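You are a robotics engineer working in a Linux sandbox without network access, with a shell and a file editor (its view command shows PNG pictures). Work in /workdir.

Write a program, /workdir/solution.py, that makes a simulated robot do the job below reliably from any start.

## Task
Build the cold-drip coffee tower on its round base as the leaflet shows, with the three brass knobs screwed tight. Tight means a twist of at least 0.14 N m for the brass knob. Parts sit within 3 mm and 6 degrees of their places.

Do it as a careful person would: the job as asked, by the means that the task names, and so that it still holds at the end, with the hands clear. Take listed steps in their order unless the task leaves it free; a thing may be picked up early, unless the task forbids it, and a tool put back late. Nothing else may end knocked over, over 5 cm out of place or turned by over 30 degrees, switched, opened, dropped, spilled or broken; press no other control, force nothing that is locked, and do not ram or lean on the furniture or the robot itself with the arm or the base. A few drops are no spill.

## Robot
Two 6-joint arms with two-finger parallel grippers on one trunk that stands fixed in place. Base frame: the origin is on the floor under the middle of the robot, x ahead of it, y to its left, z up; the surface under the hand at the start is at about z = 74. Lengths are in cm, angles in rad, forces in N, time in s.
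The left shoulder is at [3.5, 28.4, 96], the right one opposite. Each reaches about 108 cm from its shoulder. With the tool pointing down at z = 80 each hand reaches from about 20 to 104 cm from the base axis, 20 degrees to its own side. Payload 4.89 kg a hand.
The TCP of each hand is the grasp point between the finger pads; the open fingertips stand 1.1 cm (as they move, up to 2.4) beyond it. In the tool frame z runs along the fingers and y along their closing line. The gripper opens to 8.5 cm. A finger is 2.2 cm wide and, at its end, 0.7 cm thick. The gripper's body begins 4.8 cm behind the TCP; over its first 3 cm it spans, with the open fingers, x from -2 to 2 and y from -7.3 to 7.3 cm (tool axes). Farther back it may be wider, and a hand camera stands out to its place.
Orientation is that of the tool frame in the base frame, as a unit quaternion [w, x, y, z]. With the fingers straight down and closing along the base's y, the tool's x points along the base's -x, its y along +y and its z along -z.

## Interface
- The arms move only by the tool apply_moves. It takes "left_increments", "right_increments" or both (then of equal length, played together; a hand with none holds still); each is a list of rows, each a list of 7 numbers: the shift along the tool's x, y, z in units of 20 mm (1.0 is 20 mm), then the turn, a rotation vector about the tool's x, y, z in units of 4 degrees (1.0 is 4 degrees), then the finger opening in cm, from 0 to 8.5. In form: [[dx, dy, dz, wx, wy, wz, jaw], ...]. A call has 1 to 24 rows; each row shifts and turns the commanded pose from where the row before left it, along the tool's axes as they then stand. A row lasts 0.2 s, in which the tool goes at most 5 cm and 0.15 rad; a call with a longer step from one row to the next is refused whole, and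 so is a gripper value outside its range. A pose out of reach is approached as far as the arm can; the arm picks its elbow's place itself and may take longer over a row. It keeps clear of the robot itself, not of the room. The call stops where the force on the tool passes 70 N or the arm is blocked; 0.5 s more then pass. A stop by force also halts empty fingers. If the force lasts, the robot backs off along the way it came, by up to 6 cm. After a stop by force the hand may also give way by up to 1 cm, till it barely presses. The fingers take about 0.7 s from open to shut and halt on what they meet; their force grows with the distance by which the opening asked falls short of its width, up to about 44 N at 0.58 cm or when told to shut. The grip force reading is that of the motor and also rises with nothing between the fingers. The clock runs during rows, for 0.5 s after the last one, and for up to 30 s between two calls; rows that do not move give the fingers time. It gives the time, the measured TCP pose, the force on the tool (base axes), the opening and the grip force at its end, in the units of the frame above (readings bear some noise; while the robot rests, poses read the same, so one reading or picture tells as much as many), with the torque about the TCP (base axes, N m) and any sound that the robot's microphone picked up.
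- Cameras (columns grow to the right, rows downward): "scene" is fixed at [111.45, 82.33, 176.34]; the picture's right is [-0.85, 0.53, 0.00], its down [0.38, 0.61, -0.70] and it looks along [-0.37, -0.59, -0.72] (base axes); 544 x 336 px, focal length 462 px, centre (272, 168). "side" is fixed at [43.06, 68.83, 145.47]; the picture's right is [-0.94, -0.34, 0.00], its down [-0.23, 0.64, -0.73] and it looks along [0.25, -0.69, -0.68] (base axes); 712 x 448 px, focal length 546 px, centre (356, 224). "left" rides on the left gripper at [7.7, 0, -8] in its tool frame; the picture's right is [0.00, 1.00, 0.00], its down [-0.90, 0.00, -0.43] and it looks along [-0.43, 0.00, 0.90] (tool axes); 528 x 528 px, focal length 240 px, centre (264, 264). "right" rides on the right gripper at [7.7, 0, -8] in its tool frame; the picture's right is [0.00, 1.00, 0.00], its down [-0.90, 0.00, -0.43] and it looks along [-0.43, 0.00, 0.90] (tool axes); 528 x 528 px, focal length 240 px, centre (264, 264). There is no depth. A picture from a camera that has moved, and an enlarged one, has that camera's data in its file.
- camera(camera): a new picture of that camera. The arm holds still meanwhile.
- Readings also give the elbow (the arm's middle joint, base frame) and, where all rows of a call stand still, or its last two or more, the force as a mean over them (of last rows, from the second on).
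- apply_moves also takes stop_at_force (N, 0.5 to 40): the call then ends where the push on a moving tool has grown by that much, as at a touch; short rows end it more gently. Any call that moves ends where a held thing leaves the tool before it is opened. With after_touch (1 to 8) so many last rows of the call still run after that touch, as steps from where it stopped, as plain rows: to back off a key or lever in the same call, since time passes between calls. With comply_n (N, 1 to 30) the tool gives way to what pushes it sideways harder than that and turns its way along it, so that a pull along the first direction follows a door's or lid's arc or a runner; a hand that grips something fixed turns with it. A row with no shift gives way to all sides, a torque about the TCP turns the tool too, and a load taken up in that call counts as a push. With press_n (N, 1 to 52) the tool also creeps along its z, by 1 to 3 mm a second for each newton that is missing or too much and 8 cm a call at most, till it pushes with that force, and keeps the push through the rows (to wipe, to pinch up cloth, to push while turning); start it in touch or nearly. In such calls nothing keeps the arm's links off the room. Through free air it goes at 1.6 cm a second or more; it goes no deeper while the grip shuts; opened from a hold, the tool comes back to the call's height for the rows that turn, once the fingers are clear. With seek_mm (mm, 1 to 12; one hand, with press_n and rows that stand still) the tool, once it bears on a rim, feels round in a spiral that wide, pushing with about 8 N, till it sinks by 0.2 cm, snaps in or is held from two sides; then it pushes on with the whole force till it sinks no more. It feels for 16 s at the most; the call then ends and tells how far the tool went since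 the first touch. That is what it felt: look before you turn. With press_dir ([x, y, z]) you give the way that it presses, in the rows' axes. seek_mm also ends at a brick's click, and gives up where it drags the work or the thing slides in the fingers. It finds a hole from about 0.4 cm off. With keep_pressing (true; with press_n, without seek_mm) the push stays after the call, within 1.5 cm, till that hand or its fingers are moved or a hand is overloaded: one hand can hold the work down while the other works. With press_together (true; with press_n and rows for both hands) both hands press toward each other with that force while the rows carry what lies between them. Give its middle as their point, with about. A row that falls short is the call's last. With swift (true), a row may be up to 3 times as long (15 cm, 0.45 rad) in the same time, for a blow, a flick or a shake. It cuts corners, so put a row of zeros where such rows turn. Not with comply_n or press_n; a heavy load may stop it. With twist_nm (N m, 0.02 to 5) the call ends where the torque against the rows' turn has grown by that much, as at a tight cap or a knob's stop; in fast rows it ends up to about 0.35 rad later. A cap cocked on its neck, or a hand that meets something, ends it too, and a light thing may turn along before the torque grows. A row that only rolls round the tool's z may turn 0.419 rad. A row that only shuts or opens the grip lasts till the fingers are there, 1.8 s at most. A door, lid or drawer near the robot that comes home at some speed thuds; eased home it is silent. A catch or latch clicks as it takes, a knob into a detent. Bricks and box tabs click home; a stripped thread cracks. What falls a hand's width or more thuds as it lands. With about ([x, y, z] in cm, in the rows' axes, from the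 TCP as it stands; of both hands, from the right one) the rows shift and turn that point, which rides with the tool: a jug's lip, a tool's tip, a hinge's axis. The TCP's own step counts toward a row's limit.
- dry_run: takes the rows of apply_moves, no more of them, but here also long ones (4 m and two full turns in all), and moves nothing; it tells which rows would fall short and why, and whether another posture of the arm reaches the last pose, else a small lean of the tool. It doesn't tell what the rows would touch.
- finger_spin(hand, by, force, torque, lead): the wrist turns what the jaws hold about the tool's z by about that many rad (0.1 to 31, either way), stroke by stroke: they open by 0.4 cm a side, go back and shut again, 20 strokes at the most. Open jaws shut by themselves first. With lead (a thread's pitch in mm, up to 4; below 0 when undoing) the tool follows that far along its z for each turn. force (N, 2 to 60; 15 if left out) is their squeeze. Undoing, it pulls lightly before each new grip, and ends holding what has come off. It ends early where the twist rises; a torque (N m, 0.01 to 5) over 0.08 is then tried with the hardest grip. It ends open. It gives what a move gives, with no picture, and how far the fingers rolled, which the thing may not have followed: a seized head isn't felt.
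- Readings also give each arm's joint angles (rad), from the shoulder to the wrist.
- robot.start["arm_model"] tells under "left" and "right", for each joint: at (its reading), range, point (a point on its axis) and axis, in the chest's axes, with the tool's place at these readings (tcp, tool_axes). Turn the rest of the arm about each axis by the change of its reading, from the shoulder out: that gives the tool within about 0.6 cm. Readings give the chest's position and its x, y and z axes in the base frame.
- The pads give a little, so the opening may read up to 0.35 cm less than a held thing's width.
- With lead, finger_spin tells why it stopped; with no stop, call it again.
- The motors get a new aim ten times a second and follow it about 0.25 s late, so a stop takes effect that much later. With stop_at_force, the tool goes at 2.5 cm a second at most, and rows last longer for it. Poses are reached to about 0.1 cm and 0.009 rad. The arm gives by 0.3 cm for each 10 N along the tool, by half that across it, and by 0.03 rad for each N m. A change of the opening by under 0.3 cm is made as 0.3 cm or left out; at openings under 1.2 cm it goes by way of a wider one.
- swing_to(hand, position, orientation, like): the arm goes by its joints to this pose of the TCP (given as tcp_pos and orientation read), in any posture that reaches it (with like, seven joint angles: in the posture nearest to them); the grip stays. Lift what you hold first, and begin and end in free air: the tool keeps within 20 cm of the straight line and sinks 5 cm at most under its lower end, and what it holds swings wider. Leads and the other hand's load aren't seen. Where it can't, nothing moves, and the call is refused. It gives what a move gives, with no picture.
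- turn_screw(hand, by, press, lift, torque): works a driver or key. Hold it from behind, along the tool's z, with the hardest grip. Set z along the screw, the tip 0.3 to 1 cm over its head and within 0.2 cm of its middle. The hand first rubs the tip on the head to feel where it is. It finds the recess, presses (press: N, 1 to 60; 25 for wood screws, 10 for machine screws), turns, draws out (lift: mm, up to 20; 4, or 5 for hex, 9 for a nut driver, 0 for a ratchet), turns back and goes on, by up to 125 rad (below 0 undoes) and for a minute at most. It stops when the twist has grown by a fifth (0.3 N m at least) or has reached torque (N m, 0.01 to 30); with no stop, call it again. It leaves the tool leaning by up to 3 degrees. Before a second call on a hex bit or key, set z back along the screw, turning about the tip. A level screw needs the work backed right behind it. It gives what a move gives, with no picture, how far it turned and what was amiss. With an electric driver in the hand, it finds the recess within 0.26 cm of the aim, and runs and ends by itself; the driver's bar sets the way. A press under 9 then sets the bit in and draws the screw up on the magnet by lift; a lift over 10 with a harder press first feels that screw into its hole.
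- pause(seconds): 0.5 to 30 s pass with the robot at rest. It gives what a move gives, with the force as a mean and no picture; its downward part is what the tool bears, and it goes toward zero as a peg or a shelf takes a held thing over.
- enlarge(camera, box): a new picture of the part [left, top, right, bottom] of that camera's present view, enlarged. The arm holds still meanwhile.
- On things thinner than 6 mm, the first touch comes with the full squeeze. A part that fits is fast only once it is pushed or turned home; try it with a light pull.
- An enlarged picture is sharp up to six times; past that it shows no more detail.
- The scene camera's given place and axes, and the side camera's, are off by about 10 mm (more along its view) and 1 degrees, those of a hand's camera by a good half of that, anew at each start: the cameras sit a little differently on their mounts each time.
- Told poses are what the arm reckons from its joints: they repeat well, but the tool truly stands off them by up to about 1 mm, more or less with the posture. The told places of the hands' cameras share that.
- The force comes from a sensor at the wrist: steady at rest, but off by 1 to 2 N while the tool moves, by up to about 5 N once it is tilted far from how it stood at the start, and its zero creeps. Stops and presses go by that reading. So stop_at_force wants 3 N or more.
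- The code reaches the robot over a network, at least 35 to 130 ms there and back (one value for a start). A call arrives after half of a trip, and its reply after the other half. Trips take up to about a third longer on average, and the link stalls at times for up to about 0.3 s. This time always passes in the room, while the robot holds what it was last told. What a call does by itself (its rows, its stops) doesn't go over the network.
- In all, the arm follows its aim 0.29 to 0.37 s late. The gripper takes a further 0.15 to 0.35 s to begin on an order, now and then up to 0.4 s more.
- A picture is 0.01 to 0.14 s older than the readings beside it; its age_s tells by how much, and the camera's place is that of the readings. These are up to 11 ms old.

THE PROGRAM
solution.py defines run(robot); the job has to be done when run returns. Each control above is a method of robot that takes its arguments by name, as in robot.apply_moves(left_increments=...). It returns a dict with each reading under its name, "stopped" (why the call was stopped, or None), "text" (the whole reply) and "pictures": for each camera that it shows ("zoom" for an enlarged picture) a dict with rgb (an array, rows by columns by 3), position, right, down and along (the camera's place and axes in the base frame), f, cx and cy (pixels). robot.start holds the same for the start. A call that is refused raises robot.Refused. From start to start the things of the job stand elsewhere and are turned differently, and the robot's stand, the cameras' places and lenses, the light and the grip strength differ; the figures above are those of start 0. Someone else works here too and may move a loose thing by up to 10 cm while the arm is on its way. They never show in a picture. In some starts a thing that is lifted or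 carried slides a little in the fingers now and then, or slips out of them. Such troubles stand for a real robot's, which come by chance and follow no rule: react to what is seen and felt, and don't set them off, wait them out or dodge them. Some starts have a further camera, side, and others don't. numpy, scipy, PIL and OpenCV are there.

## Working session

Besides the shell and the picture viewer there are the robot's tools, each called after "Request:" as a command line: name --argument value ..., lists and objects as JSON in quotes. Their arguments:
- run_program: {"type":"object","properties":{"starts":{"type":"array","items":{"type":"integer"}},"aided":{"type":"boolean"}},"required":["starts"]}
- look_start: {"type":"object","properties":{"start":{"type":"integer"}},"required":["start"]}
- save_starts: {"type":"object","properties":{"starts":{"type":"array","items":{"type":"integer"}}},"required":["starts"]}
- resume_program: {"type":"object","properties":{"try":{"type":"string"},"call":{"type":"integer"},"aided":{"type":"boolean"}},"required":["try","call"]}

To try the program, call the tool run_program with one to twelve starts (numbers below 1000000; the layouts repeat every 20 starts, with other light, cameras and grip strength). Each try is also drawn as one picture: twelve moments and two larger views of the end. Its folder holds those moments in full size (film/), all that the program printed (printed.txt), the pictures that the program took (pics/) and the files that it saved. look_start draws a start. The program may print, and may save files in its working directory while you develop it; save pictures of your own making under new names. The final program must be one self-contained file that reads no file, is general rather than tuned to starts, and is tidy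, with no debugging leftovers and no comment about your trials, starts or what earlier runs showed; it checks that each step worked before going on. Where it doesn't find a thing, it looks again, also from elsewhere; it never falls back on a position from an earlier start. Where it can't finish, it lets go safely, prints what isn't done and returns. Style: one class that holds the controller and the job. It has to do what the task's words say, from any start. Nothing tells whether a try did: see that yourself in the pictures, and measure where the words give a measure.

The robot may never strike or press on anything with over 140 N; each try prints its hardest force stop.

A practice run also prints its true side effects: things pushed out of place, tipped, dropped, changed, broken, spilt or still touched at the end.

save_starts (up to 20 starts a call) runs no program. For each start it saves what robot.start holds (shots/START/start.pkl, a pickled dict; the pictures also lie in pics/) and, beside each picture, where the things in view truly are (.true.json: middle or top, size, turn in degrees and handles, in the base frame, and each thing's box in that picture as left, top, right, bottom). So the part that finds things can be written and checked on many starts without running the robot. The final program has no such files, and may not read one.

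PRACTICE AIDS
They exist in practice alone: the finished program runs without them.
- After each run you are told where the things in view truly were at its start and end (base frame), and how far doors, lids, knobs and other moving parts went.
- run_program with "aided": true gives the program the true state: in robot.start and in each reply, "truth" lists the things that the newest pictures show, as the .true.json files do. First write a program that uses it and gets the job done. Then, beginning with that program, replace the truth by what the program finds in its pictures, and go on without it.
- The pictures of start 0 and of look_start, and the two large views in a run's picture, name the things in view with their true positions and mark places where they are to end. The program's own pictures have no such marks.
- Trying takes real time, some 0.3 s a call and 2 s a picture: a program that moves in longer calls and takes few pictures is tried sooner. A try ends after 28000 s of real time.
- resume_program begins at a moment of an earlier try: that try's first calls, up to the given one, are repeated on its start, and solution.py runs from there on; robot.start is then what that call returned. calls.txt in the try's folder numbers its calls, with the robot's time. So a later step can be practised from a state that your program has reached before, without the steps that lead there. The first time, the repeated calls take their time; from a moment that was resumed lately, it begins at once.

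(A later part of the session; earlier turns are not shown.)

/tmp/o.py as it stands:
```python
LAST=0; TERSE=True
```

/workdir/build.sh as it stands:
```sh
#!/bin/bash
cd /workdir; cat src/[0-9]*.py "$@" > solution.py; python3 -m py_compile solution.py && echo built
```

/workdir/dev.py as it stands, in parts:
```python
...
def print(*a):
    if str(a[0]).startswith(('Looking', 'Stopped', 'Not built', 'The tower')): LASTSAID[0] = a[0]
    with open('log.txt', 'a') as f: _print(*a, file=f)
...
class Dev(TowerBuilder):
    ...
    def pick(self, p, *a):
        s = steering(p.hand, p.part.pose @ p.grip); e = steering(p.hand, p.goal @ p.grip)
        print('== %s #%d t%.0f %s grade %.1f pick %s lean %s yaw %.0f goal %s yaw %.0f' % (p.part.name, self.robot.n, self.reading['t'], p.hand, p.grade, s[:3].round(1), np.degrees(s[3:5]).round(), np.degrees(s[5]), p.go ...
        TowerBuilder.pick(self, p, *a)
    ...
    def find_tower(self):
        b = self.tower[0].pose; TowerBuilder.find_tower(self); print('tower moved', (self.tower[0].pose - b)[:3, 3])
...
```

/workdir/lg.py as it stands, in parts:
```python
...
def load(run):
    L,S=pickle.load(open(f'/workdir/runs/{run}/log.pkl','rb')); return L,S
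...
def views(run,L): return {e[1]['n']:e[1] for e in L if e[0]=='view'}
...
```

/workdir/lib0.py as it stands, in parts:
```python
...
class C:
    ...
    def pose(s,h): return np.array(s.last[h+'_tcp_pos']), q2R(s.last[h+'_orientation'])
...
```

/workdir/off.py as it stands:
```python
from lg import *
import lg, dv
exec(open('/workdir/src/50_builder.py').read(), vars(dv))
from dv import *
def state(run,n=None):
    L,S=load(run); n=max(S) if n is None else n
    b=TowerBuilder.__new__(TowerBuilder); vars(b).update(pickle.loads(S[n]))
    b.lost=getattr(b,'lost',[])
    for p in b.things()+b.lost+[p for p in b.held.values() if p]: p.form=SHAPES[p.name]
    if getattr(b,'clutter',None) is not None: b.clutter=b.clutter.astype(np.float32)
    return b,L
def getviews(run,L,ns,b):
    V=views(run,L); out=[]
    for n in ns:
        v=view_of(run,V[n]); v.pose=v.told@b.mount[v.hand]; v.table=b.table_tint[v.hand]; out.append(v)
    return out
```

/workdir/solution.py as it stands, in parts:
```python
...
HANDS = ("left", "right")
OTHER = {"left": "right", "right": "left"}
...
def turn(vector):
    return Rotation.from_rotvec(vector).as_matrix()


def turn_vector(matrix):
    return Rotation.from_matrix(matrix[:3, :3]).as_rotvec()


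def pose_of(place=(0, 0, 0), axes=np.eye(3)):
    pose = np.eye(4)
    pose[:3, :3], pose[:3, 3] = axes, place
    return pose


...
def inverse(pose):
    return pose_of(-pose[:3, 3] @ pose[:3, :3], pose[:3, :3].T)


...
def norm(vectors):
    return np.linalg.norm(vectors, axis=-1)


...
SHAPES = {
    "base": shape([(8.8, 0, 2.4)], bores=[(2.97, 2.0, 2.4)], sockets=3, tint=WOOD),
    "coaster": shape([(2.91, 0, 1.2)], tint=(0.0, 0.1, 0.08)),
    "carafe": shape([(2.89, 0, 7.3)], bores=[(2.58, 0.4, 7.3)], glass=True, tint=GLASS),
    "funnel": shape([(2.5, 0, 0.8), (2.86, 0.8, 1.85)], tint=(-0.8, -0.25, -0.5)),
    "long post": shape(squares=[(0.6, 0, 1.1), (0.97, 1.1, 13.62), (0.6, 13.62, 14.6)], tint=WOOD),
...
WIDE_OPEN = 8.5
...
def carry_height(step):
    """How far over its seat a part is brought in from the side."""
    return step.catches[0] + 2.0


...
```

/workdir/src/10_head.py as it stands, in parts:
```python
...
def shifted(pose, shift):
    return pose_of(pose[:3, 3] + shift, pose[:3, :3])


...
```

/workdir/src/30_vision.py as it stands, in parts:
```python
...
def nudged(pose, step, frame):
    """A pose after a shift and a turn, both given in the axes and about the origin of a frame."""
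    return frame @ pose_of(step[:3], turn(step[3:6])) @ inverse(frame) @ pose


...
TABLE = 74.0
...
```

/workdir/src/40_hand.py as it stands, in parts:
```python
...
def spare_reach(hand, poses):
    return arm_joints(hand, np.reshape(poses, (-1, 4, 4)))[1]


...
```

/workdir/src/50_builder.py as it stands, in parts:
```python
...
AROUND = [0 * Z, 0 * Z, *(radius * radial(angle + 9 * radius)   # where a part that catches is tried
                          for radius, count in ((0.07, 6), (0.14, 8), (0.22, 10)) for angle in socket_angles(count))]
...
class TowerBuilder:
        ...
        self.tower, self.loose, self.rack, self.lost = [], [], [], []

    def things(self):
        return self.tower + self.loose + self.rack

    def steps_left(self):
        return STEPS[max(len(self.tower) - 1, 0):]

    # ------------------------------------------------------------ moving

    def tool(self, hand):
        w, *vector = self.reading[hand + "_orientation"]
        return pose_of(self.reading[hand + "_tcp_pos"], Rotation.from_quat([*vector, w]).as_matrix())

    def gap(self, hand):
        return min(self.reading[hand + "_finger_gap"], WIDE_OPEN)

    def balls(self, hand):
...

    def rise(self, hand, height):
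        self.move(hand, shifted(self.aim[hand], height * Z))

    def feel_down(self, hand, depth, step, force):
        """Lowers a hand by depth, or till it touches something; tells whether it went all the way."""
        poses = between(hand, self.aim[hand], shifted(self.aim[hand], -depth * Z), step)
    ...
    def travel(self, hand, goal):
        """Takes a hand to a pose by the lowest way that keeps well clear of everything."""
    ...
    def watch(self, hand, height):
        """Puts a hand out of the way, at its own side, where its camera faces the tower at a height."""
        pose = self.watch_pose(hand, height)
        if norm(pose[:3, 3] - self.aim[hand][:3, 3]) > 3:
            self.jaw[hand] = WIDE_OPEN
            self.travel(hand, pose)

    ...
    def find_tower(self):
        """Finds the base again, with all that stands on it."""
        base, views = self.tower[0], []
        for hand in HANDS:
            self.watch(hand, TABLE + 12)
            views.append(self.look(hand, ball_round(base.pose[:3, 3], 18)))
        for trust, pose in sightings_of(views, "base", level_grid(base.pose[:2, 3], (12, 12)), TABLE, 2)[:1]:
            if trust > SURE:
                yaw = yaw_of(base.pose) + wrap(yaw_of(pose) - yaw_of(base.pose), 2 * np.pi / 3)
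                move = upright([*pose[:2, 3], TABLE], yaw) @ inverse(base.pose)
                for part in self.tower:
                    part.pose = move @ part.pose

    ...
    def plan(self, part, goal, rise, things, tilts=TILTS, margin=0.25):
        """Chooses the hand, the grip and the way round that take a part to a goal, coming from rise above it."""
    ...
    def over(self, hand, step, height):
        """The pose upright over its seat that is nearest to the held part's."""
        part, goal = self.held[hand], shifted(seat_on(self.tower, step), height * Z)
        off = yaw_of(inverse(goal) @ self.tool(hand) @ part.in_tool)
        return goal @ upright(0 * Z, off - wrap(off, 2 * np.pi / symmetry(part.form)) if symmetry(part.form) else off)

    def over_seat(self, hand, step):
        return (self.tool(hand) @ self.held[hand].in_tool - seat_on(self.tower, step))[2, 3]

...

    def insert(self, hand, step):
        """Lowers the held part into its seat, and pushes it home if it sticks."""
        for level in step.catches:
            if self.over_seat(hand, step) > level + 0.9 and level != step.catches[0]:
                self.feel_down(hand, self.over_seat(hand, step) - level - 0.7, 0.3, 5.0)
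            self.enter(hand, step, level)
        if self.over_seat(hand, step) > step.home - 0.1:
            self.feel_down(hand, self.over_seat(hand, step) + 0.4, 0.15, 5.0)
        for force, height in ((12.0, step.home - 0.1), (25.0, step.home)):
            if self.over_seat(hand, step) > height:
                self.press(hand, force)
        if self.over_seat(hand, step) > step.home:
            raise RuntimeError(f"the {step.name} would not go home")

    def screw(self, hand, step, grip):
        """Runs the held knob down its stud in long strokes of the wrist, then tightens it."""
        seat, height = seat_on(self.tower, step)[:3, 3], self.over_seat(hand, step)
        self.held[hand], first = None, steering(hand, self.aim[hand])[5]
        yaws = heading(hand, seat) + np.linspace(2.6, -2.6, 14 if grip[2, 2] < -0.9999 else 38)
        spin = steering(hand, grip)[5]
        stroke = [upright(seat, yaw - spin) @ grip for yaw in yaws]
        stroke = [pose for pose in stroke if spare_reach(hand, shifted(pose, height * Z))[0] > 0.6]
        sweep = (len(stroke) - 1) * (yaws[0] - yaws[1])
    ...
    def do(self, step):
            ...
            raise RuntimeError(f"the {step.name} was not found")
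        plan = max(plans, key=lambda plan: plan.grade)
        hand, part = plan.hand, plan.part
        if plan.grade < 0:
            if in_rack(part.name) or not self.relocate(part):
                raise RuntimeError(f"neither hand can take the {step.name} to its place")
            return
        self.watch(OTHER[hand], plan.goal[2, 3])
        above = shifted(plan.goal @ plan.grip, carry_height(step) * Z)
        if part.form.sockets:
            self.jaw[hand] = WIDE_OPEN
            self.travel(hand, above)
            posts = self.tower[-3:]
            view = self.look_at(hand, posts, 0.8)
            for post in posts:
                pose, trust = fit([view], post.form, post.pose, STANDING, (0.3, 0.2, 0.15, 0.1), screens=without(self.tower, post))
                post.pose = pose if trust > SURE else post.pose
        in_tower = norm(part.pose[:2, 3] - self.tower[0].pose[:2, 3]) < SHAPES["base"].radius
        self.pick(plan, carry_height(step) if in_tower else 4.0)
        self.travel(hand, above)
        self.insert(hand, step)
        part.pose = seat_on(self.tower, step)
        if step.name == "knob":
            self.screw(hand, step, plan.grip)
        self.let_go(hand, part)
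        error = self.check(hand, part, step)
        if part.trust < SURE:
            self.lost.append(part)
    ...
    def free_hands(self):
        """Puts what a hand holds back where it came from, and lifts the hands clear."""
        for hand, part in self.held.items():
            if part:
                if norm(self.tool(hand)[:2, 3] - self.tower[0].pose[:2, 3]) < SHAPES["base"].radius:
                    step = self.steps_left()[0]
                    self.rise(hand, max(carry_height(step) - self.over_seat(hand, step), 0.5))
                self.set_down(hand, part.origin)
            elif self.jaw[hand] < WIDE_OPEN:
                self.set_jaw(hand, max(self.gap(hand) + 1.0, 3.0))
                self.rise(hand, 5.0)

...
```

```bash
cd /workdir && python3 - <<'E'
s=open('src/50_builder.py').read()
s=s.replace('''    def rise(self, hand, height):
''','''    def rise(self, hand, height):
        """Lifts a hand straight up, no further than its arm reaches."""
        while height > 0.5 and spare_reach(hand, shifted(self.aim[hand], height * Z))[0] < 0.2:
            height -= 0.5
''')
open('src/50_builder.py','w').write(s)
E
echo "LAST=4" > /tmp/o.py; ./build.sh dev.py /tmp/o.py
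```

```text
built
```

Request:
run_program --starts '[291]'

```text
start 291: the program ran to its end; ended at 432 s after 276 calls; force stops 0; side effects: none; picture: runs/016_start291/film.png
truly, at the start (base frame, cm): tower base middle [68.8, -0.2, 75.2], turned 94.0 degrees; long post middle [53.9, 27.6, 83.2], turned -83.0 degrees; long post middle [54.6, 21.6, 83.2], turned -83.0 degrees; long post middle [55.3, 15.6, 83.2], turned -83.0 degrees; short post middle [48.0, 26.9, 82.4], turned -83.0 degrees; short post middle [48.7, 20.9, 82.4], turned -83.0 degrees; short post middle [49.4, 14.9, 82.4], turned -83.0 degrees; middle shelf middle [76.2, 30.5, 76.0], turned -90.0 degrees; top shelf middle [87.0, -27.9, 75.9], turned 163.0 degrees; cork coaster middle [85.9, 17.3, 74.6], turned 109.0 degrees; drip carafe middle [71.2, -13.9, 77.6], turned -175.0 degrees; funnel lid middle [51.0, -20.4, 74.9], turned 166.0 degrees; brew cylinder middle [72.7, -51.8, 78.3], turned -71.0 degrees; coffee basket middle [55.3, -10.2, 77.3], turned -43.0 degrees; shower disk middle [63.4, -45.3, 74.8], turned 51.0 degrees; water flask middle [61.7, -30.2, 79.0], turned 79.0 degrees
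truly, at the end (base frame, cm): tower base middle [68.8, -0.2, 75.2], turned 94.0 degrees; long post middle [53.9, 27.6, 83.2], turned -83.0 degrees; long post middle [54.5, 22.6, 83.3], turned -83.0 degrees; long post middle [55.0, 18.2, 83.4], turned -83.0 degrees; short post middle [48.0, 26.9, 82.4], turned -83.0 degrees; short post middle [48.7, 20.9, 82.4], turned -83.0 degrees; short post middle [49.4, 14.9, 82.4], turned -83.0 degrees; middle shelf middle [76.2, 30.5, 76.0], turned -90.0 degrees; top shelf middle [87.0, -27.9, 75.9], turned 163.0 degrees; cork coaster middle [68.8, -0.2, 76.6], turned 113.0 degrees; drip carafe middle [68.8, -0.2, 80.8], turned -172.0 degrees; funnel lid middle [68.8, -0.2, 84.7], turned 170.0 degrees; brew cylinder middle [72.7, -51.8, 78.3], turned -71.0 degrees; coffee basket middle [55.3, -10.2, 77.3], turned -43.0 degrees; shower disk middle [63.4, -45.3, 74.8], turned 51.0 degrees; water flask middle [61.7, -30.2, 79.0], turned 79.0 degrees
 or null coordinate frame) in rotation matrix 0: [[ 2.98e+23  2.04e+23  4.17e+17]
 [-2.20e+24 -1.50e+24 -3.07e+18]
 [ 2.55e+18  1.75e+18  3.57e+12]].
```

```bash
cd /workdir; grep -v "^      joint base\|^      joint carafe" runs/016_start291/log.txt | cut -c1-190 | sed -n '4,75p'; tail -22 runs/016_start291/log.txt | cut -c1-160
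```

```text
identify [34, 36] caraf[ 71.1 -13.9]0.63 MISSING [] []
== coaster #37 t89 left grade 16.3 pick [85.8 17.1 76.4] lean [ 0. -0.] yaw -20 goal [68.8 -0.2 76. ] yaw -16
      fit coaster [39] q0.77 d[1.19 1.83 0.01] r[-0. -0. -0.]
      fit coaster [42] q0.81 d[-0.09 -0.14  0.01] r[-0. -0. -0.]
      gap 5.77 F[1.3, -0.5, 2.8]
      joint coaster [47, 48] q0.86 d[ 0.04  0.03 -0.02] r[-0.  0.  0.] 0.85
         hand coaster q0.86 mm[ 0.1  0.3 -0.4] r[0.  0.2 0. ]
      joint coaster [50, 51] q0.88 d[-0.37  0.13  0.16] r[-0.  -0.1  0. ] 0.87
         hand coaster q0.88 mm[ 0.4  0.  -0.2] r[ 0.  -0.1 -0. ]
   #56 apply_ {'stop_at_force': 5.0} z78.45 F[0.2, -0.3, 0.4] gap5.77 stopped in row 17  
      over seat 0.10 
      release over seat 0.10
      joint coaster [59, 60] q0.96 d[-0.06  0.35  0.36] r[ 0.1 -0.1 -0. ] 0.87
   CHECK coaster q0.96 mm[0.27 0.29 0.67] lean 0.2
== carafe #60 t118 left grade 17.4 pick [ 71.1 -13.9  80.6] lean [-0.  0.] yaw -20 goal [68.8 -0.2 77.2] yaw -17
      fit carafe [62] q0.72 d[-0.18  0.22  0.01] r[ 0.  0. -0.]
      fit carafe [65] q0.62 d[0.58 0.24 0.01] r[ 0. -0. -0.]
      gap 5.67 F[0.1, 0.4, 0.1]
         hand carafe q0.65 mm[ 0.8  0.4 -1.3] r[ 0.  -0.4  0. ]
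         hand carafe q0.66 mm[-0.2 -0.1  0.2] r[ 0.   0.2 -0. ]
   #77 apply_ {'stop_at_force': 5.0} z83.80 F[0.4, -0.5, 0.8] gap5.67 stopped in row 11  
      over seat 0.10 
      release over seat 0.10
   CHECK carafe q0.78 mm[0.1  0.58 0.81] lean 0.5
== funnel #82 t148 right grade 16.5 pick [ 50.9 -20.5  76.9] lean [ 0. -0.] yaw 20 goal [68.7 -0.1 83.8] yaw 23
      fit funnel [84] q0.91 d[-0.51  0.82  0.01] r[-0.  0.  0.]
      fit funnel [87] q0.90 d[-0.3   0.21  0.01] r[ 0. -0. -0.]
      gap 5.67 F[0.2, 0.1, 1.1]
      joint funnel [92, 93] q0.81 d[-0.13 -0.08  0.2 ] r[-0.1  0.1 -0. ] 0.79
         hand funnel q0.81 mm[-0.6  0.1 -0.4] r[ 0.1 -0.  -0. ]
      joint funnel [95, 96] q0.75 d[-0.31 -0.45  0.28] r[-0. -0. -0.] 0.78
         hand funnel q0.75 mm[ 0.5 -0.3 -0.3] r[ 0. -0.  0.]
      over seat 0.12 
      release over seat 0.12
      joint funnel [101, 102] q0.85 d[0.05 0.08 0.2 ] r[-0.4 -0.4  0. ] 0.85
   CHECK funnel q0.85 mm[-0.2   0.05  0.05] lean 0.6
== long post #103 t178 left grade 15.6 pick [55.2 15.7 89. ] lean [0. 0.] yaw -84 goal [71.5  5.4 75.3] yaw -27
      fit long post [105] q0.93 d[ 1.26 -0.37  0.  ] r[-0.   0.   0.4]
      fit long post [108] q0.95 d[ 0.02 -0.29  0.  ] r[-0.  0.  0.]
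      gap 2.00 F[1.1, 0.2, -0.1]
      joint long post [113, 114] q0.85 d[ 0.13  0.08 -0.47] r[ 0.1  0.1 -0. ] 0.78
         hand long post q0.85 mm[1.1 0.4 0.8] r[-0.1 -0.2  0. ]
      joint long post [116, 117] q0.88 d[ 0.34 -0.02 -0.35] r[ 0. -0. -0.] 0.09
         hand long post q0.88 mm[-0.3  0.1  0.3] r[-0. -0.  0.]
Looking again: the base is not where it stood.
STOCK at 120 Looking again: the base is not where it stood.
   #124 apply_ {'stop_at_force': 4.0} z88.67 F[0.6, 0.3, 0.1] gap2.00 stopped in row 20  
      over seat 1.39 CAUGHT long post
      release over seat 1.39
      fit long post [127] q0.21 d[-0.74 -2.81  0.  ] r[ 0.  -0.   0.1]
Looking again: the long post did not stay where it was set down.
STOCK at 127 Looking again: the long post did not stay where it was set down.
tower moved [-0.22 -1.59  0.02]
identify [137, 139]  MISSING ['long post'] []
identify [142, 144, 146, 148, 150, 152]  MISSING ['long post'] []
identify [155, 157, 159, 161, 163, 165]  MISSING ['long post'] []
identify [168, 170, 172, 174, 176, 178]  MISSING ['long post'] []
Looking again: neither hand can take the long post to its place.
STOCK at 178 Looking again: neither hand can take the long post to its place.
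tower moved [ 0.01 -0.    0.  ]
identify [186, 188]  MISSING ['long post'] []
identify [191, 193, 195, 197, 199, 201]  MISSING ['long post'] []
identify [204, 206, 208, 210, 212, 214]  MISSING ['long post'] []
identify [217, 219, 221, 223, 225, 227]  MISSING ['long post'] []
Looking again: neither hand can take the long post to its place.
STOCK at 227 Looking again: neither hand can take the long post to its place.
tower moved [ 0.02 -0.    0.  ]
identify [235, 237]  MISSING ['long post'] []
identify [240, 242, 244, 246, 248, 250]  MISSING ['long post'] []
identify [253, 255, 257, 259, 261, 263]  MISSING ['long post'] []
identify [266, 268, 270, 272, 274, 276]  MISSING ['long post'] []
Traceback (most recent call last):
  File "solution.py", line 1571, in do
    TowerBuilder.do(self, step)
    ~~~~~~~~~~~~~~~^^^^^^^^^^^^
  File "solution.py", line 1394, in do
    plans = [self.plan_step(part, index) for part in self.loose if part.name == step.name]
             ~~~~~~~~~~~~~~^^^^^^^^^^^^^
  File "solution.py", line 1234, in plan_step
    plan = self.plan(part, seat_on(tower, step), carry_height(step), tower + later + self.rack, tilts, margin)
  File "solution.py", line 1222, in plan
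    places = grades(hand, tools, rise, grip.width + 1.0, *around, 0.15)
  File "solution.py", line 890, in grades
    twist = np.abs([steering(hand, pose)[5] - 0.7 * heading(hand, pose[:3, 3]) for pose in poses])
                    ~~~~~~~~^^^^^^^^^^^^
  File "solution.py", line 669, in steering
    yaw = ahead + wrap(2 * np.arctan2(*Rotation.from_matrix(axes).as_quat()[2:]) - ahead)
                                       ~~~~~~~~~~~~~~~~~~~~^^^^^^
  File "scipy/spatial/transform/_rotation.pyx", line 1143, in scipy.spatial.transform._rotation.Rotation.from_matrix
ValueError: Non-positive determinant (left-handed or null coordinate frame) in rotation matrix 0: [[ 2.98e+23  2.04e+23  4.17e+17]
 [-2.20e+24 -1.50e+24 -3.07e+18]
 [ 2.55e+18  1.75e+18  3.57e+12]].

calls 276 real 335 s cpu 53
```

```bash
cd /workdir && python3 lg.py 016_start291 108 127 137 && cat > /tmp/a.py <<'E'
import sys; sys.path.insert(0,'/workdir')
from off import *
L,S=load('016_start291')
for e in L:
    if e[0]=='call' and (108<=e[1]<=111 or 118<=e[1]<=128) and 'left_tcp_pos' in e[4]: print(e[1],e[2],len(e[3].get('left_increments',[])),e[4]['left_tcp_pos'],e[4]['left_orientation'],e[4]['left_finger_gap'],e[4]['left_ft_force'])
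b,_=state('016_start291',120); p=b.held['left']; print(p.origin,p.in_tool,b.tower[0].pose)
E
python3 /tmp/a.py
```

```text
109 apply_moves 2 [55.36, 15.57, 89.11] [-0.003, 0.663, 0.748, 0.002] 4.16 [1.0, 0.0, -0.2]
110 apply_moves 1 [55.36, 15.57, 89.11] [-0.003, 0.663, 0.748, 0.002] 2.0 [1.1, 0.2, -0.1]
111 apply_moves 3 [55.35, 15.57, 93.14] [-0.003, 0.663, 0.748, 0.002] 2.0 [1.0, -0.2, -0.8]
118 apply_moves 4 [72.74, 9.63, 87.77] [0.001, 0.228, 0.974, -0.02] 2.37 [-1.2, -6.0, 31.9]
122 apply_moves 16 [55.22, 15.59, 91.22] [-0.018, 0.664, 0.747, 0.018] 2.0 [1.0, 0.1, -0.3]
123 apply_moves 2 [55.33, 15.62, 92.2] [-0.001, 0.665, 0.747, -0.001] 2.0 [0.3, 0.0, -1.0]
124 apply_moves 20 [55.25, 15.61, 88.67] [-0.001, 0.665, 0.747, -0.001] 2.0 [0.6, 0.3, 0.1]
125 apply_moves 1 [55.25, 15.61, 88.66] [-0.001, 0.665, 0.747, -0.001] 2.96 [0.8, 0.0, -0.4]
126 apply_moves 3 [55.29, 15.6, 94.58] [-0.001, 0.665, 0.747, -0.001] 2.96 [0.9, -0.6, -0.3]
[[-0.12 -0.99  0.   55.35]
 [ 0.99 -0.12  0.   15.65]
 [-0.    0.    1.   75.9 ]
 [ 0.    0.    0.    1.  ]] [[ 1.    0.    0.    0.05]
 [ 0.   -1.   -0.    0.06]
 [ 0.    0.   -1.   13.25]
 [ 0.    0.    0.    1.  ]] [[-106.12 -125.74   -0.     69.03]
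 [ 928.27  627.02   -0.      1.36]
 [   0.      0.      0.02   73.98]
 [   0.      0.      0.      1.  ]]
```

View /workdir/v/a.png

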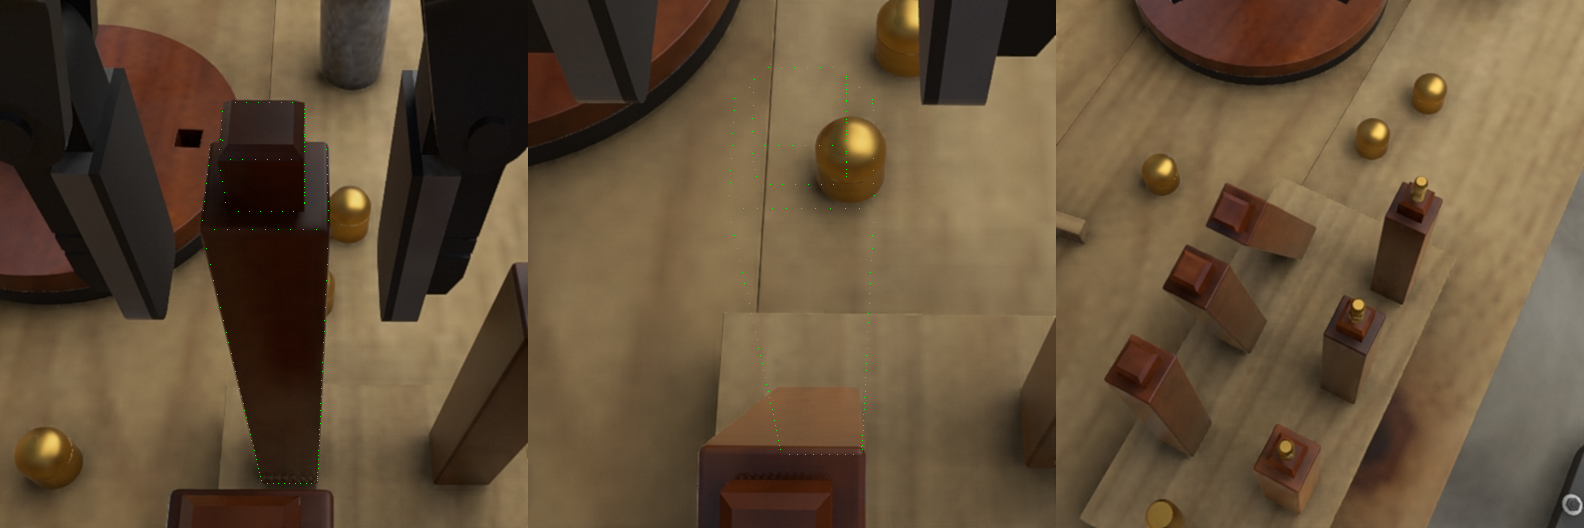

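```bash
cd /workdir && python3 - <<'E'
s=open('src/30_vision.py').read()
old='''    return frame @ pose_of(step[:3], turn(step[3:6])) @ inverse(frame) @ pose
'''
assert old in s
s=s.replace(old,'''    pose = frame @ pose_of(step[:3], turn(step[3:6])) @ inverse(frame) @ pose
    return pose_of(pose[:3, 3], turn(turn_vector(pose)))
''')
open('src/30_vision.py','w').write(s)
s=open('src/50_builder.py').read()
def rep(a,b):
    global s
    assert a in s, a
    s=s.replace(a,b)
rep('''        for hand in HANDS:
            self.watch(hand, TABLE + 12)
            views.append(''','''        for hand in (hand for hand in HANDS if not self.held[hand]):
            self.watch(hand, TABLE + 12)
            views.append(''')
rep('''        self.travel(hand, above)
        self.insert(hand, step)
''','''        try:
            self.insert(hand, step, plan.goal)
        except RuntimeError:
            if not self.held[hand]:
                raise
            self.lift_out(hand)
            self.find_tower()
            self.watch(OTHER[hand], plan.goal[2, 3])
            self.insert(hand, step, self.over(hand, step, 0.0))
''')
rep('''        above = shifted(plan.goal @ plan.grip, carry_height(step) * Z)
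        if part.form.sockets:
            self.jaw[hand] = WIDE_OPEN
            self.travel(hand, above)
''','''        if part.form.sockets:
            self.jaw[hand] = WIDE_OPEN
            self.travel(hand, shifted(plan.goal @ plan.grip, carry_height(step) * Z))
''')
rep('''    def insert(self, hand, step):
        """Lowers the held part into its seat, and pushes it home if it sticks."""
''','''    def insert(self, hand, step, goal):
        """Brings the held part over its seat, lowers it in, and pushes it home if it sticks."""
        self.travel(hand, shifted(goal @ inverse(self.held[hand].in_tool), carry_height(step) * Z))
''')
rep('''                if norm(self.tool(hand)[:2, 3] - self.tower[0].pose[:2, 3]) < SHAPES["base"].radius:
                    step = self.steps_left()[0]
                    self.rise(hand, max(carry_height(step) - self.over_seat(hand, step), 0.5))
''','''                self.lift_out(hand)
''')
rep('''    def screw(self''','''    def lift_out(self, hand):
        """Lifts the held part clear of the tower."""
        step = self.steps_left()[0]
        if self.over_tower(self.tool(hand)):
            self.rise(hand, max(carry_height(step) - self.over_seat(hand, step), 0.5))

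    def screw(self''')
rep('''        in_tower = norm(part.pose[:2, 3] - self.tower[0].pose[:2, 3]) < SHAPES["base"].radius
        self.pick(plan, carry_height(step) if in_tower else 4.0)
''','''        self.pick(plan, carry_height(step) if self.over_tower(part.pose) else 4.0)
''')
rep('''    # ------------------------------------------------------------ moving
''','''    def over_tower(self, pose):
        return norm(pose[:2, 3] - self.tower[0].pose[:2, 3]) < SHAPES["base"].radius

    # ------------------------------------------------------------ moving
''')
open('src/50_builder.py','w').write(s)
E
./build.sh dev.py; grep -n "inverse(" solution.py | grep "pose = \|in_tool = \|move = " | cut -c1-150
```

```text
built
321:    pose = frame @ pose_of(step[:3], turn(step[3:6])) @ inverse(frame) @ pose
1173:                move = upright([*pose[:2, 3], TABLE], yaw) @ inverse(base.pose)
1200:        part.in_tool = inverse(tool) @ part.pose
```

Request:
run_program --starts '[295,296,297,298,299,300]'

```text
start 295: the program ran to its end; ended at 2107 s after 1011 calls; force stops 0; side effects: none; picture: runs/017_start295/film.png
truly, at the start (base frame, cm): tower base middle [73.2, -0.4, 75.2], turned -96.0 degrees; long post middle [71.3, 31.3, 83.2], turned -115.0 degrees; long post middle [68.8, 25.8, 83.2], turned -115.0 degrees; long post middle [66.3, 20.4, 83.2], turned -115.0 degrees; short post middle [65.9, 33.8, 82.4], turned -115.0 degrees; short post middle [63.4, 28.3, 82.4], turned -115.0 degrees; short post middle [60.8, 22.9, 82.4], turned -115.0 degrees; middle shelf middle [92.3, 24.3, 75.9], turned -81.0 degrees; top shelf middle [91.6, -32.1, 75.6], turned 131.0 degrees; cork coaster middle [96.1, 4.0, 74.6], turned -108.0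 degrees; drip carafe middle [69.6, -16.7, 77.6], turned -175.0 degrees; funnel lid middle [56.9, -2.7, 74.9], turned -116.0 degrees; brew cylinder middle [57.2, -38.1, 78.3], turned 54.0 degrees; coffee basket middle [49.1, -24.8, 77.3], turned -38.0 degrees; shower disk middle [53.2, -50.7, 74.8], turned 11.0 degrees; water flask middle [72.0, -41.2, 79.0], turned 137.0 degrees
truly, at the end (base frame, cm): tower base middle [73.2, -0.4, 75.2], turned -96.0 degrees; long post middle [70.7, 5.2, 82.6], turned 114.0 degrees; long post middle [69.6, -5.4, 82.6], turned 144.0 degrees; long post middle [79.4, -1.1, 82.6], turned -96.0 degrees; short post middle [67.1, 0.3, 95.7], turned 170.0 degrees; short post middle [75.7, -6.1, 95.7], turned 110.0 degrees; short post middle [76.9, 4.6, 95.7], turned -130.0 degrees; middle shelf middle [73.2, -0.4, 89.6], turned -156.0 degrees; top shelf middle [73.2, -0.4, 100.5], turned -156.0 degrees; cork coaster middle [73.2, -0.4, 76.6], turned -114.0 degrees; drip carafe middle [73.3, -0.5, 80.8], turned 180.0 degrees; funnel lid middle [73.3, -0.4, 84.7], turned -121.0 degrees; brew cylinder middle [73.2, -0.4, 91.0], turned 68.0 degrees; coffee basket middle [73.2, -0.4, 93.1], turned -24.0 degrees; shower disk middle [73.1, -0.3, 96.6], turned 25.0 degrees; water flask middle [72.0, -41.2, 79.0], turned 137.0 degrees

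start 296: the program ran to its end; ended at 873 s after 470 calls; force stops 0; side effects: none; picture: runs/017_start296/film.png
truly, at the start (base frame, cm): tower base middle [72.9, 12.0, 75.2], turned -81.0 degrees; long post middle [59.6, 41.5, 83.2], turned -81.0 degrees; long post middle [60.5, 35.6, 83.2], turned -81.0 degrees; long post middle [61.4, 29.6, 83.2], turned -81.0 degrees; short post middle [53.7, 40.6, 82.4], turned -81.0 degrees; short post middle [54.6, 34.7, 82.4], turned -81.0 degrees; short post middle [55.5, 28.7, 82.4], turned -81.0 degrees; middle shelf middle [76.4, 40.6, 76.0], turned 134.0 degrees; top shelf middle [90.3, -7.5, 75.9], turned 8.0 degrees; cork coaster middle [86.6, 23.8, 74.6], turned 67.0 degrees; drip carafe middle [73.8, -6.4, 77.6], turned -85.0 degrees; funnel lid middle [63.9, -3.2, 74.9], turned -173.0 degrees; brew cylinder middle [57.3, 14.0, 78.3], turned -165.0 degrees; coffee basket middle [63.2, -15.4, 77.3], turned 107.0 degrees; shower disk middle [70.0, -28.4, 74.8], turned -72.0 degrees; water flask middle [83.9, -31.0, 79.0], turned 140.0 degrees
truly, at the end (base frame, cm): tower base middle [72.9, 12.0, 75.2], turned -81.0 degrees; long post middle [70.6, 6.2, 82.7], turned -111.0 degrees; long post middle [69.0, 16.8, 82.6], turned -52.0 degrees; long post middle [79.0, 12.9, 82.6], turned 8.0 degrees; short post middle [76.7, 7.1, 95.8], turned -52.0 degrees; short post middle [66.8, 11.1, 95.8], turned 4.0 degrees; short post middle [75.2, 17.8, 95.7], turned -26.0 degrees; middle shelf middle [72.9, 12.0, 89.6], turned 98.0 degrees; top shelf middle [72.9, 12.0, 100.5], turned 98.0 degrees; cork coaster middle [72.9, 11.9, 76.6], turned 55.0 degrees; drip carafe middle [73.0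, 12.1, 80.8], turned -76.0 degrees; funnel lid middle [73.0, 12.1, 84.7], turned -164.0 degrees; brew cylinder middle [72.9, 12.0, 91.0], turned -156.0 degrees; coffee basket middle [72.9, 12.0, 93.2], turned 117.0 degrees; shower disk middle [72.9, 12.0, 96.6], turned -4.0 degrees; water flask middle [83.9, -31.0, 79.0], turned 140.0 degrees
ended: halt Looking again: the knob slipped out of the fingers.

start 297: the program ran to its end; ended at 196 s after 118 calls; force stops 0; side effects: none; picture: runs/017_start297/film.png
truly, at the start (base frame, cm): tower base middle [68.0, -2.9, 75.2], turned -92.0 degrees; long post middle [58.6, 27.9, 83.2], turned -99.0 degrees; long post middle [57.6, 22.0, 83.2], turned -99.0 degrees; long post middle [56.7, 16.0, 83.2], turned -99.0 degrees; short post middle [52.6, 28.8, 82.4], turned -99.0 degrees; short post middle [51.7, 22.9, 82.4], turned -99.0 degrees; short post middle [50.8, 17.0, 82.4], turned -99.0 degrees; middle shelf middle [83.4, 26.1, 76.1], turned -95.0 degrees; top shelf middle [82.3, -22.7, 76.0], turned 178.0 degrees; cork coaster middle [88.9, 9.0, 74.6], turned -172.0 degrees; drip carafe middle [84.3, -1.3, 77.6], turned -58.0 degrees; funnel lid middle [62.1, -32.3, 74.9], turned 22.0 degrees; brew cylinder middle [62.2, -20.8, 78.3], turned 53.0 degrees; coffee basket middle [52.4, -36.1, 77.3], turned -7.0 degrees; shower disk middle [75.3, -38.0, 74.8], turned -164.0 degrees; water flask middle [53.7, -53.0, 79.0], turned 101.0 degrees
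truly, at the end (base frame, cm): tower base middle [68.0, -2.9, 75.2], turned -92.0 degrees; long post middle [58.6, 27.9, 83.2], turned -99.0 degrees; long post middle [57.6, 22.0, 83.2], turned -99.0 degrees; long post middle [49.1, 7.0, 75.0], turned -71.0 degrees; short post middle [52.6, 28.8, 82.4], turned -99.0 degrees; short post middle [51.7, 22.9, 82.4], turned -99.0 degrees; short post middle [50.8, 17.0, 82.4], turned -99.0 degrees; middle shelf middle [83.4, 26.1, 76.1], turned -95.0 degrees; top shelf middle [82.3, -22.7, 76.0], turned 178.0 degrees; cork coaster middle [68.0, -3.0, 76.6], turned 166.0 degrees; drip carafe middle [68.0, -2.9, 80.8], turned -60.0 degrees; funnel lid middle [68.1, -2.9, 84.7], turned 18.0 degrees; brew cylinder middle [62.2, -20.8, 78.3], turned 53.0 degrees; coffee basket middle [52.4, -36.1, 77.3], turned -7.0 degrees; shower disk middle [75.3, -38.0, 74.8], turned -164.0 degrees; water flask middle [53.7, -53.0, 79.0], turned 101.0 degrees
ended: halt Looking again: the long post slipped out of the fingers.

start 298: the program ran to its end; ended at 2344 s after 1381 calls; force stops 0; side effects: none; picture: runs/017_start298/film.png
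truly, at the start (base frame, cm): tower base middle [73.3, -3.1, 75.2], turned -81.0 degrees; long post middle [59.1, 27.1, 83.2], turned -80.0 degrees; long post middle [60.1, 21.2, 83.2], turned -80.0 degrees; long post middle [61.2, 15.3, 83.2], turned -80.0 degrees; short post middle [53.1, 26.0, 82.4], turned -80.0 degrees; short post middle [54.2, 20.1, 82.4], turned -80.0 degrees; short post middle [55.3, 14.2, 82.4], turned -80.0 degrees; middle shelf middle [79.3, 23.3, 76.3], turned 8.0 degrees; top shelf middle [83.1, -23.5, 76.2], turned -175.0 degrees; cork coaster middle [87.5, 7.9, 74.6], turned -98.0 degrees; drip carafe middle [74.2, -39.9, 77.6], turned 0.0 degrees; funnel lid middle [58.0, -23.8, 74.9], turned 37.0 degrees; brew cylinder middle [66.7, -20.2, 78.3], turned -175.0 degrees; coffee basket middle [56.4, -10.1, 77.3], turned 170.0 degrees; shower disk middle [68.2, -32.1, 74.8], turned 5.0 degrees; water flask middle [63.3, -57.6, 79.0], turned 20.0 degrees
truly, at the end (base frame, cm): tower base middle [73.3, -3.1, 75.2], turned -81.0 degrees; long post middle [71.1, -8.9, 82.6], turned -112.0 degrees; long post middle [69.4, 1.7, 82.6], turned -52.0 degrees; long post middle [79.4, -2.1, 82.6], turned 9.0 degrees; short post middle [77.2, -7.9, 95.7], turned -141.0 degrees; short post middle [67.1, -4.0, 95.7], turned 9.0 degrees; short post middle [75.5, 2.7, 95.7], turned -23.0 degrees; middle shelf middle [73.3, -3.1, 89.6], turned -21.0 degrees; top shelf middle [73.2, -3.1, 100.5], turned -141.0 degrees; cork coaster middle [73.3, -3.1, 76.6], turned -109.0 degrees; drip carafe middle [73.3, -3.0, 80.8], turned 29.0 degrees; brew cylinder middle [73.2, -3.1, 91.0], turned -166.0 degrees; coffee basket middle [73.1, -3.1, 93.1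], turned 179.0 degrees; shower disk middle [73.1, -3.0, 96.6], turned 15.0 degrees; water flask middle [63.3, -57.6, 79.0], turned 20.0 degrees; valve stem middle [55.4, 30.7, 81.1], turned -80.0 degrees

start 299: the program ran to its end; ended at 1825 s after 956 calls; force stops 0; side effects: none; picture: runs/017_start299/film.png
truly, at the start (base frame, cm): tower base middle [67.1, 0.1, 75.2], turned -101.0 degrees; long post middle [64.3, 34.4, 83.2], turned -81.0 degrees; long post middle [65.2, 28.5, 83.2], turned -81.0 degrees; long post middle [66.1, 22.5, 83.2], turned -81.0 degrees; short post middle [58.3, 33.4, 82.4], turned -81.0 degrees; short post middle [59.3, 27.5, 82.4], turned -81.0 degrees; short post middle [60.2, 21.6, 82.4], turned -81.0 degrees; middle shelf middle [86.1, 25.7, 76.0], turned -174.0 degrees; top shelf middle [75.6, -25.2, 76.3], turned 37.0 degrees; cork coaster middle [85.2, -5.5, 74.6], turned 68.0 degrees; drip carafe middle [83.9, 5.6, 77.6], turned 76.0 degrees; funnel lid middle [59.2, -17.0, 74.9], turned -18.0 degrees; brew cylinder middle [49.4, -24.5, 78.3], turned 60.0 degrees; coffee basket middle [51.9, -12.9, 77.3], turned -8.0 degrees; shower disk middle [52.8, -47.1, 74.8], turned 145.0 degrees; water flask middle [48.6, -33.9, 79.0], turned 44.0 degrees
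truly, at the end (base frame, cm): tower base middle [67.1, 0.1, 75.2], turned -101.0 degrees; long post middle [73.1, -1.1, 82.6], turned -101.0 degrees; long post middle [63.0, -4.6, 82.6], turned -41.0 degrees; long post middle [65.0, 5.9, 82.6], turned -70.0 degrees; short post middle [71.1, 4.8, 95.7], turned -45.0 degrees; short post middle [69.1, -5.8, 95.7], turned -75.0 degrees; short post middle [61.0, 1.3, 95.7], turned -15.0 degrees; middle shelf middle [67.1, 0.1, 89.6], turned -161.0 degrees; top shelf middle [67.0, 0.1, 100.5], turned 79.0 degrees; cork coaster middle [67.1, 0.1, 76.6], turned 58.0 degrees; drip carafe middle [67.1, 0.1, 80.8], turned 66.0 degrees; funnel lid middle [67.1, 0.1, 84.7], turned 11.0 degrees; brew cylinder middle [67.0, 0.1, 91.0], turned 50.0 degrees; coffee basket middle [67.0, 0.1, 93.1], turned -15.0 degrees; water flask middle [67.1, 0.1, 104.0], turned 73.0 degrees; valve stem middle [67.1, -0.1, 105.9], turned -111.0 degrees

start 300: the program ran to its end; ended at 1389 s after 720 calls; force stops 0; side effects: none; picture: runs/017_start300/film.png
truly, at the start (base frame, cm): tower base middle [72.4, -3.4, 75.2], turned -90.0 degrees; long post middle [65.2, 27.7, 83.2], turned -112.0 degrees; long post middle [62.9, 22.1, 83.2], turned -112.0 degrees; long post middle [60.7, 16.5, 83.2], turned -112.0 degrees; short post middle [59.6, 29.9, 82.4], turned -112.0 degrees; short post middle [57.3, 24.4, 82.4], turned -112.0 degrees; short post middle [55.1, 18.8, 82.4], turned -112.0 degrees; middle shelf middle [87.1, 33.2, 75.7], turned 97.0 degrees; top shelf middle [84.6, -24.0, 75.9], turned -5.0 degrees; cork coaster middle [86.2, 7.4, 74.6], turned 102.0 degrees; drip carafe middle [64.7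, -21.1, 77.6], turned 172.0 degrees; funnel lid middle [56.3, -18.1, 74.9], turned 104.0 degrees; brew cylinder middle [63.7, -29.2, 78.3], turned 171.0 degrees; coffee basket middle [65.5, -48.7, 77.3], turned 64.0 degrees; shower disk middle [56.4, -45.4, 74.8], turned 114.0 degrees; water flask middle [88.2, -38.7, 79.0], turned 33.0 degrees
truly, at the end (base frame, cm): tower base middle [72.4, -3.4, 75.2], turned -90.0 degrees; long post middle [78.6, -3.3, 82.6], turned -177.0 degrees; long post middle [69.3, 2.0, 82.6], turned 120.0 degrees; long post middle [69.3, -8.8, 82.6], turned -121.0 degrees; short post middle [75.5, 2.0, 95.7], turned 147.0 degrees; short post middle [66.2, -3.4, 95.7], turned 176.0 degrees; short post middle [75.5, -8.7, 95.7], turned -151.0 degrees; middle shelf middle [72.4, -3.4, 89.6], turned 90.0 degrees; top shelf middle [72.4, -3.4, 100.5], turned -30.0 degrees; cork coaster middle [72.4, -3.4, 76.6], turned 103.0 degrees; drip carafe middle [72.4, -3.3, 80.8], turned 152.0 degrees; funnel lid middle [72.4, -3.3, 84.7], turned 105.0 degrees; brew cylinder middle [72.4, -3.3, 91.0], turned -169.0 degrees; coffee basket middle [72.4, -3.3, 93.1], turned 84.0 degrees; shower disk middle [72.3, -3.3, 96.6], turned 134.0 degrees; water flask middle [72.4, -3.4, 104.0], turned 52.0 degrees
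```

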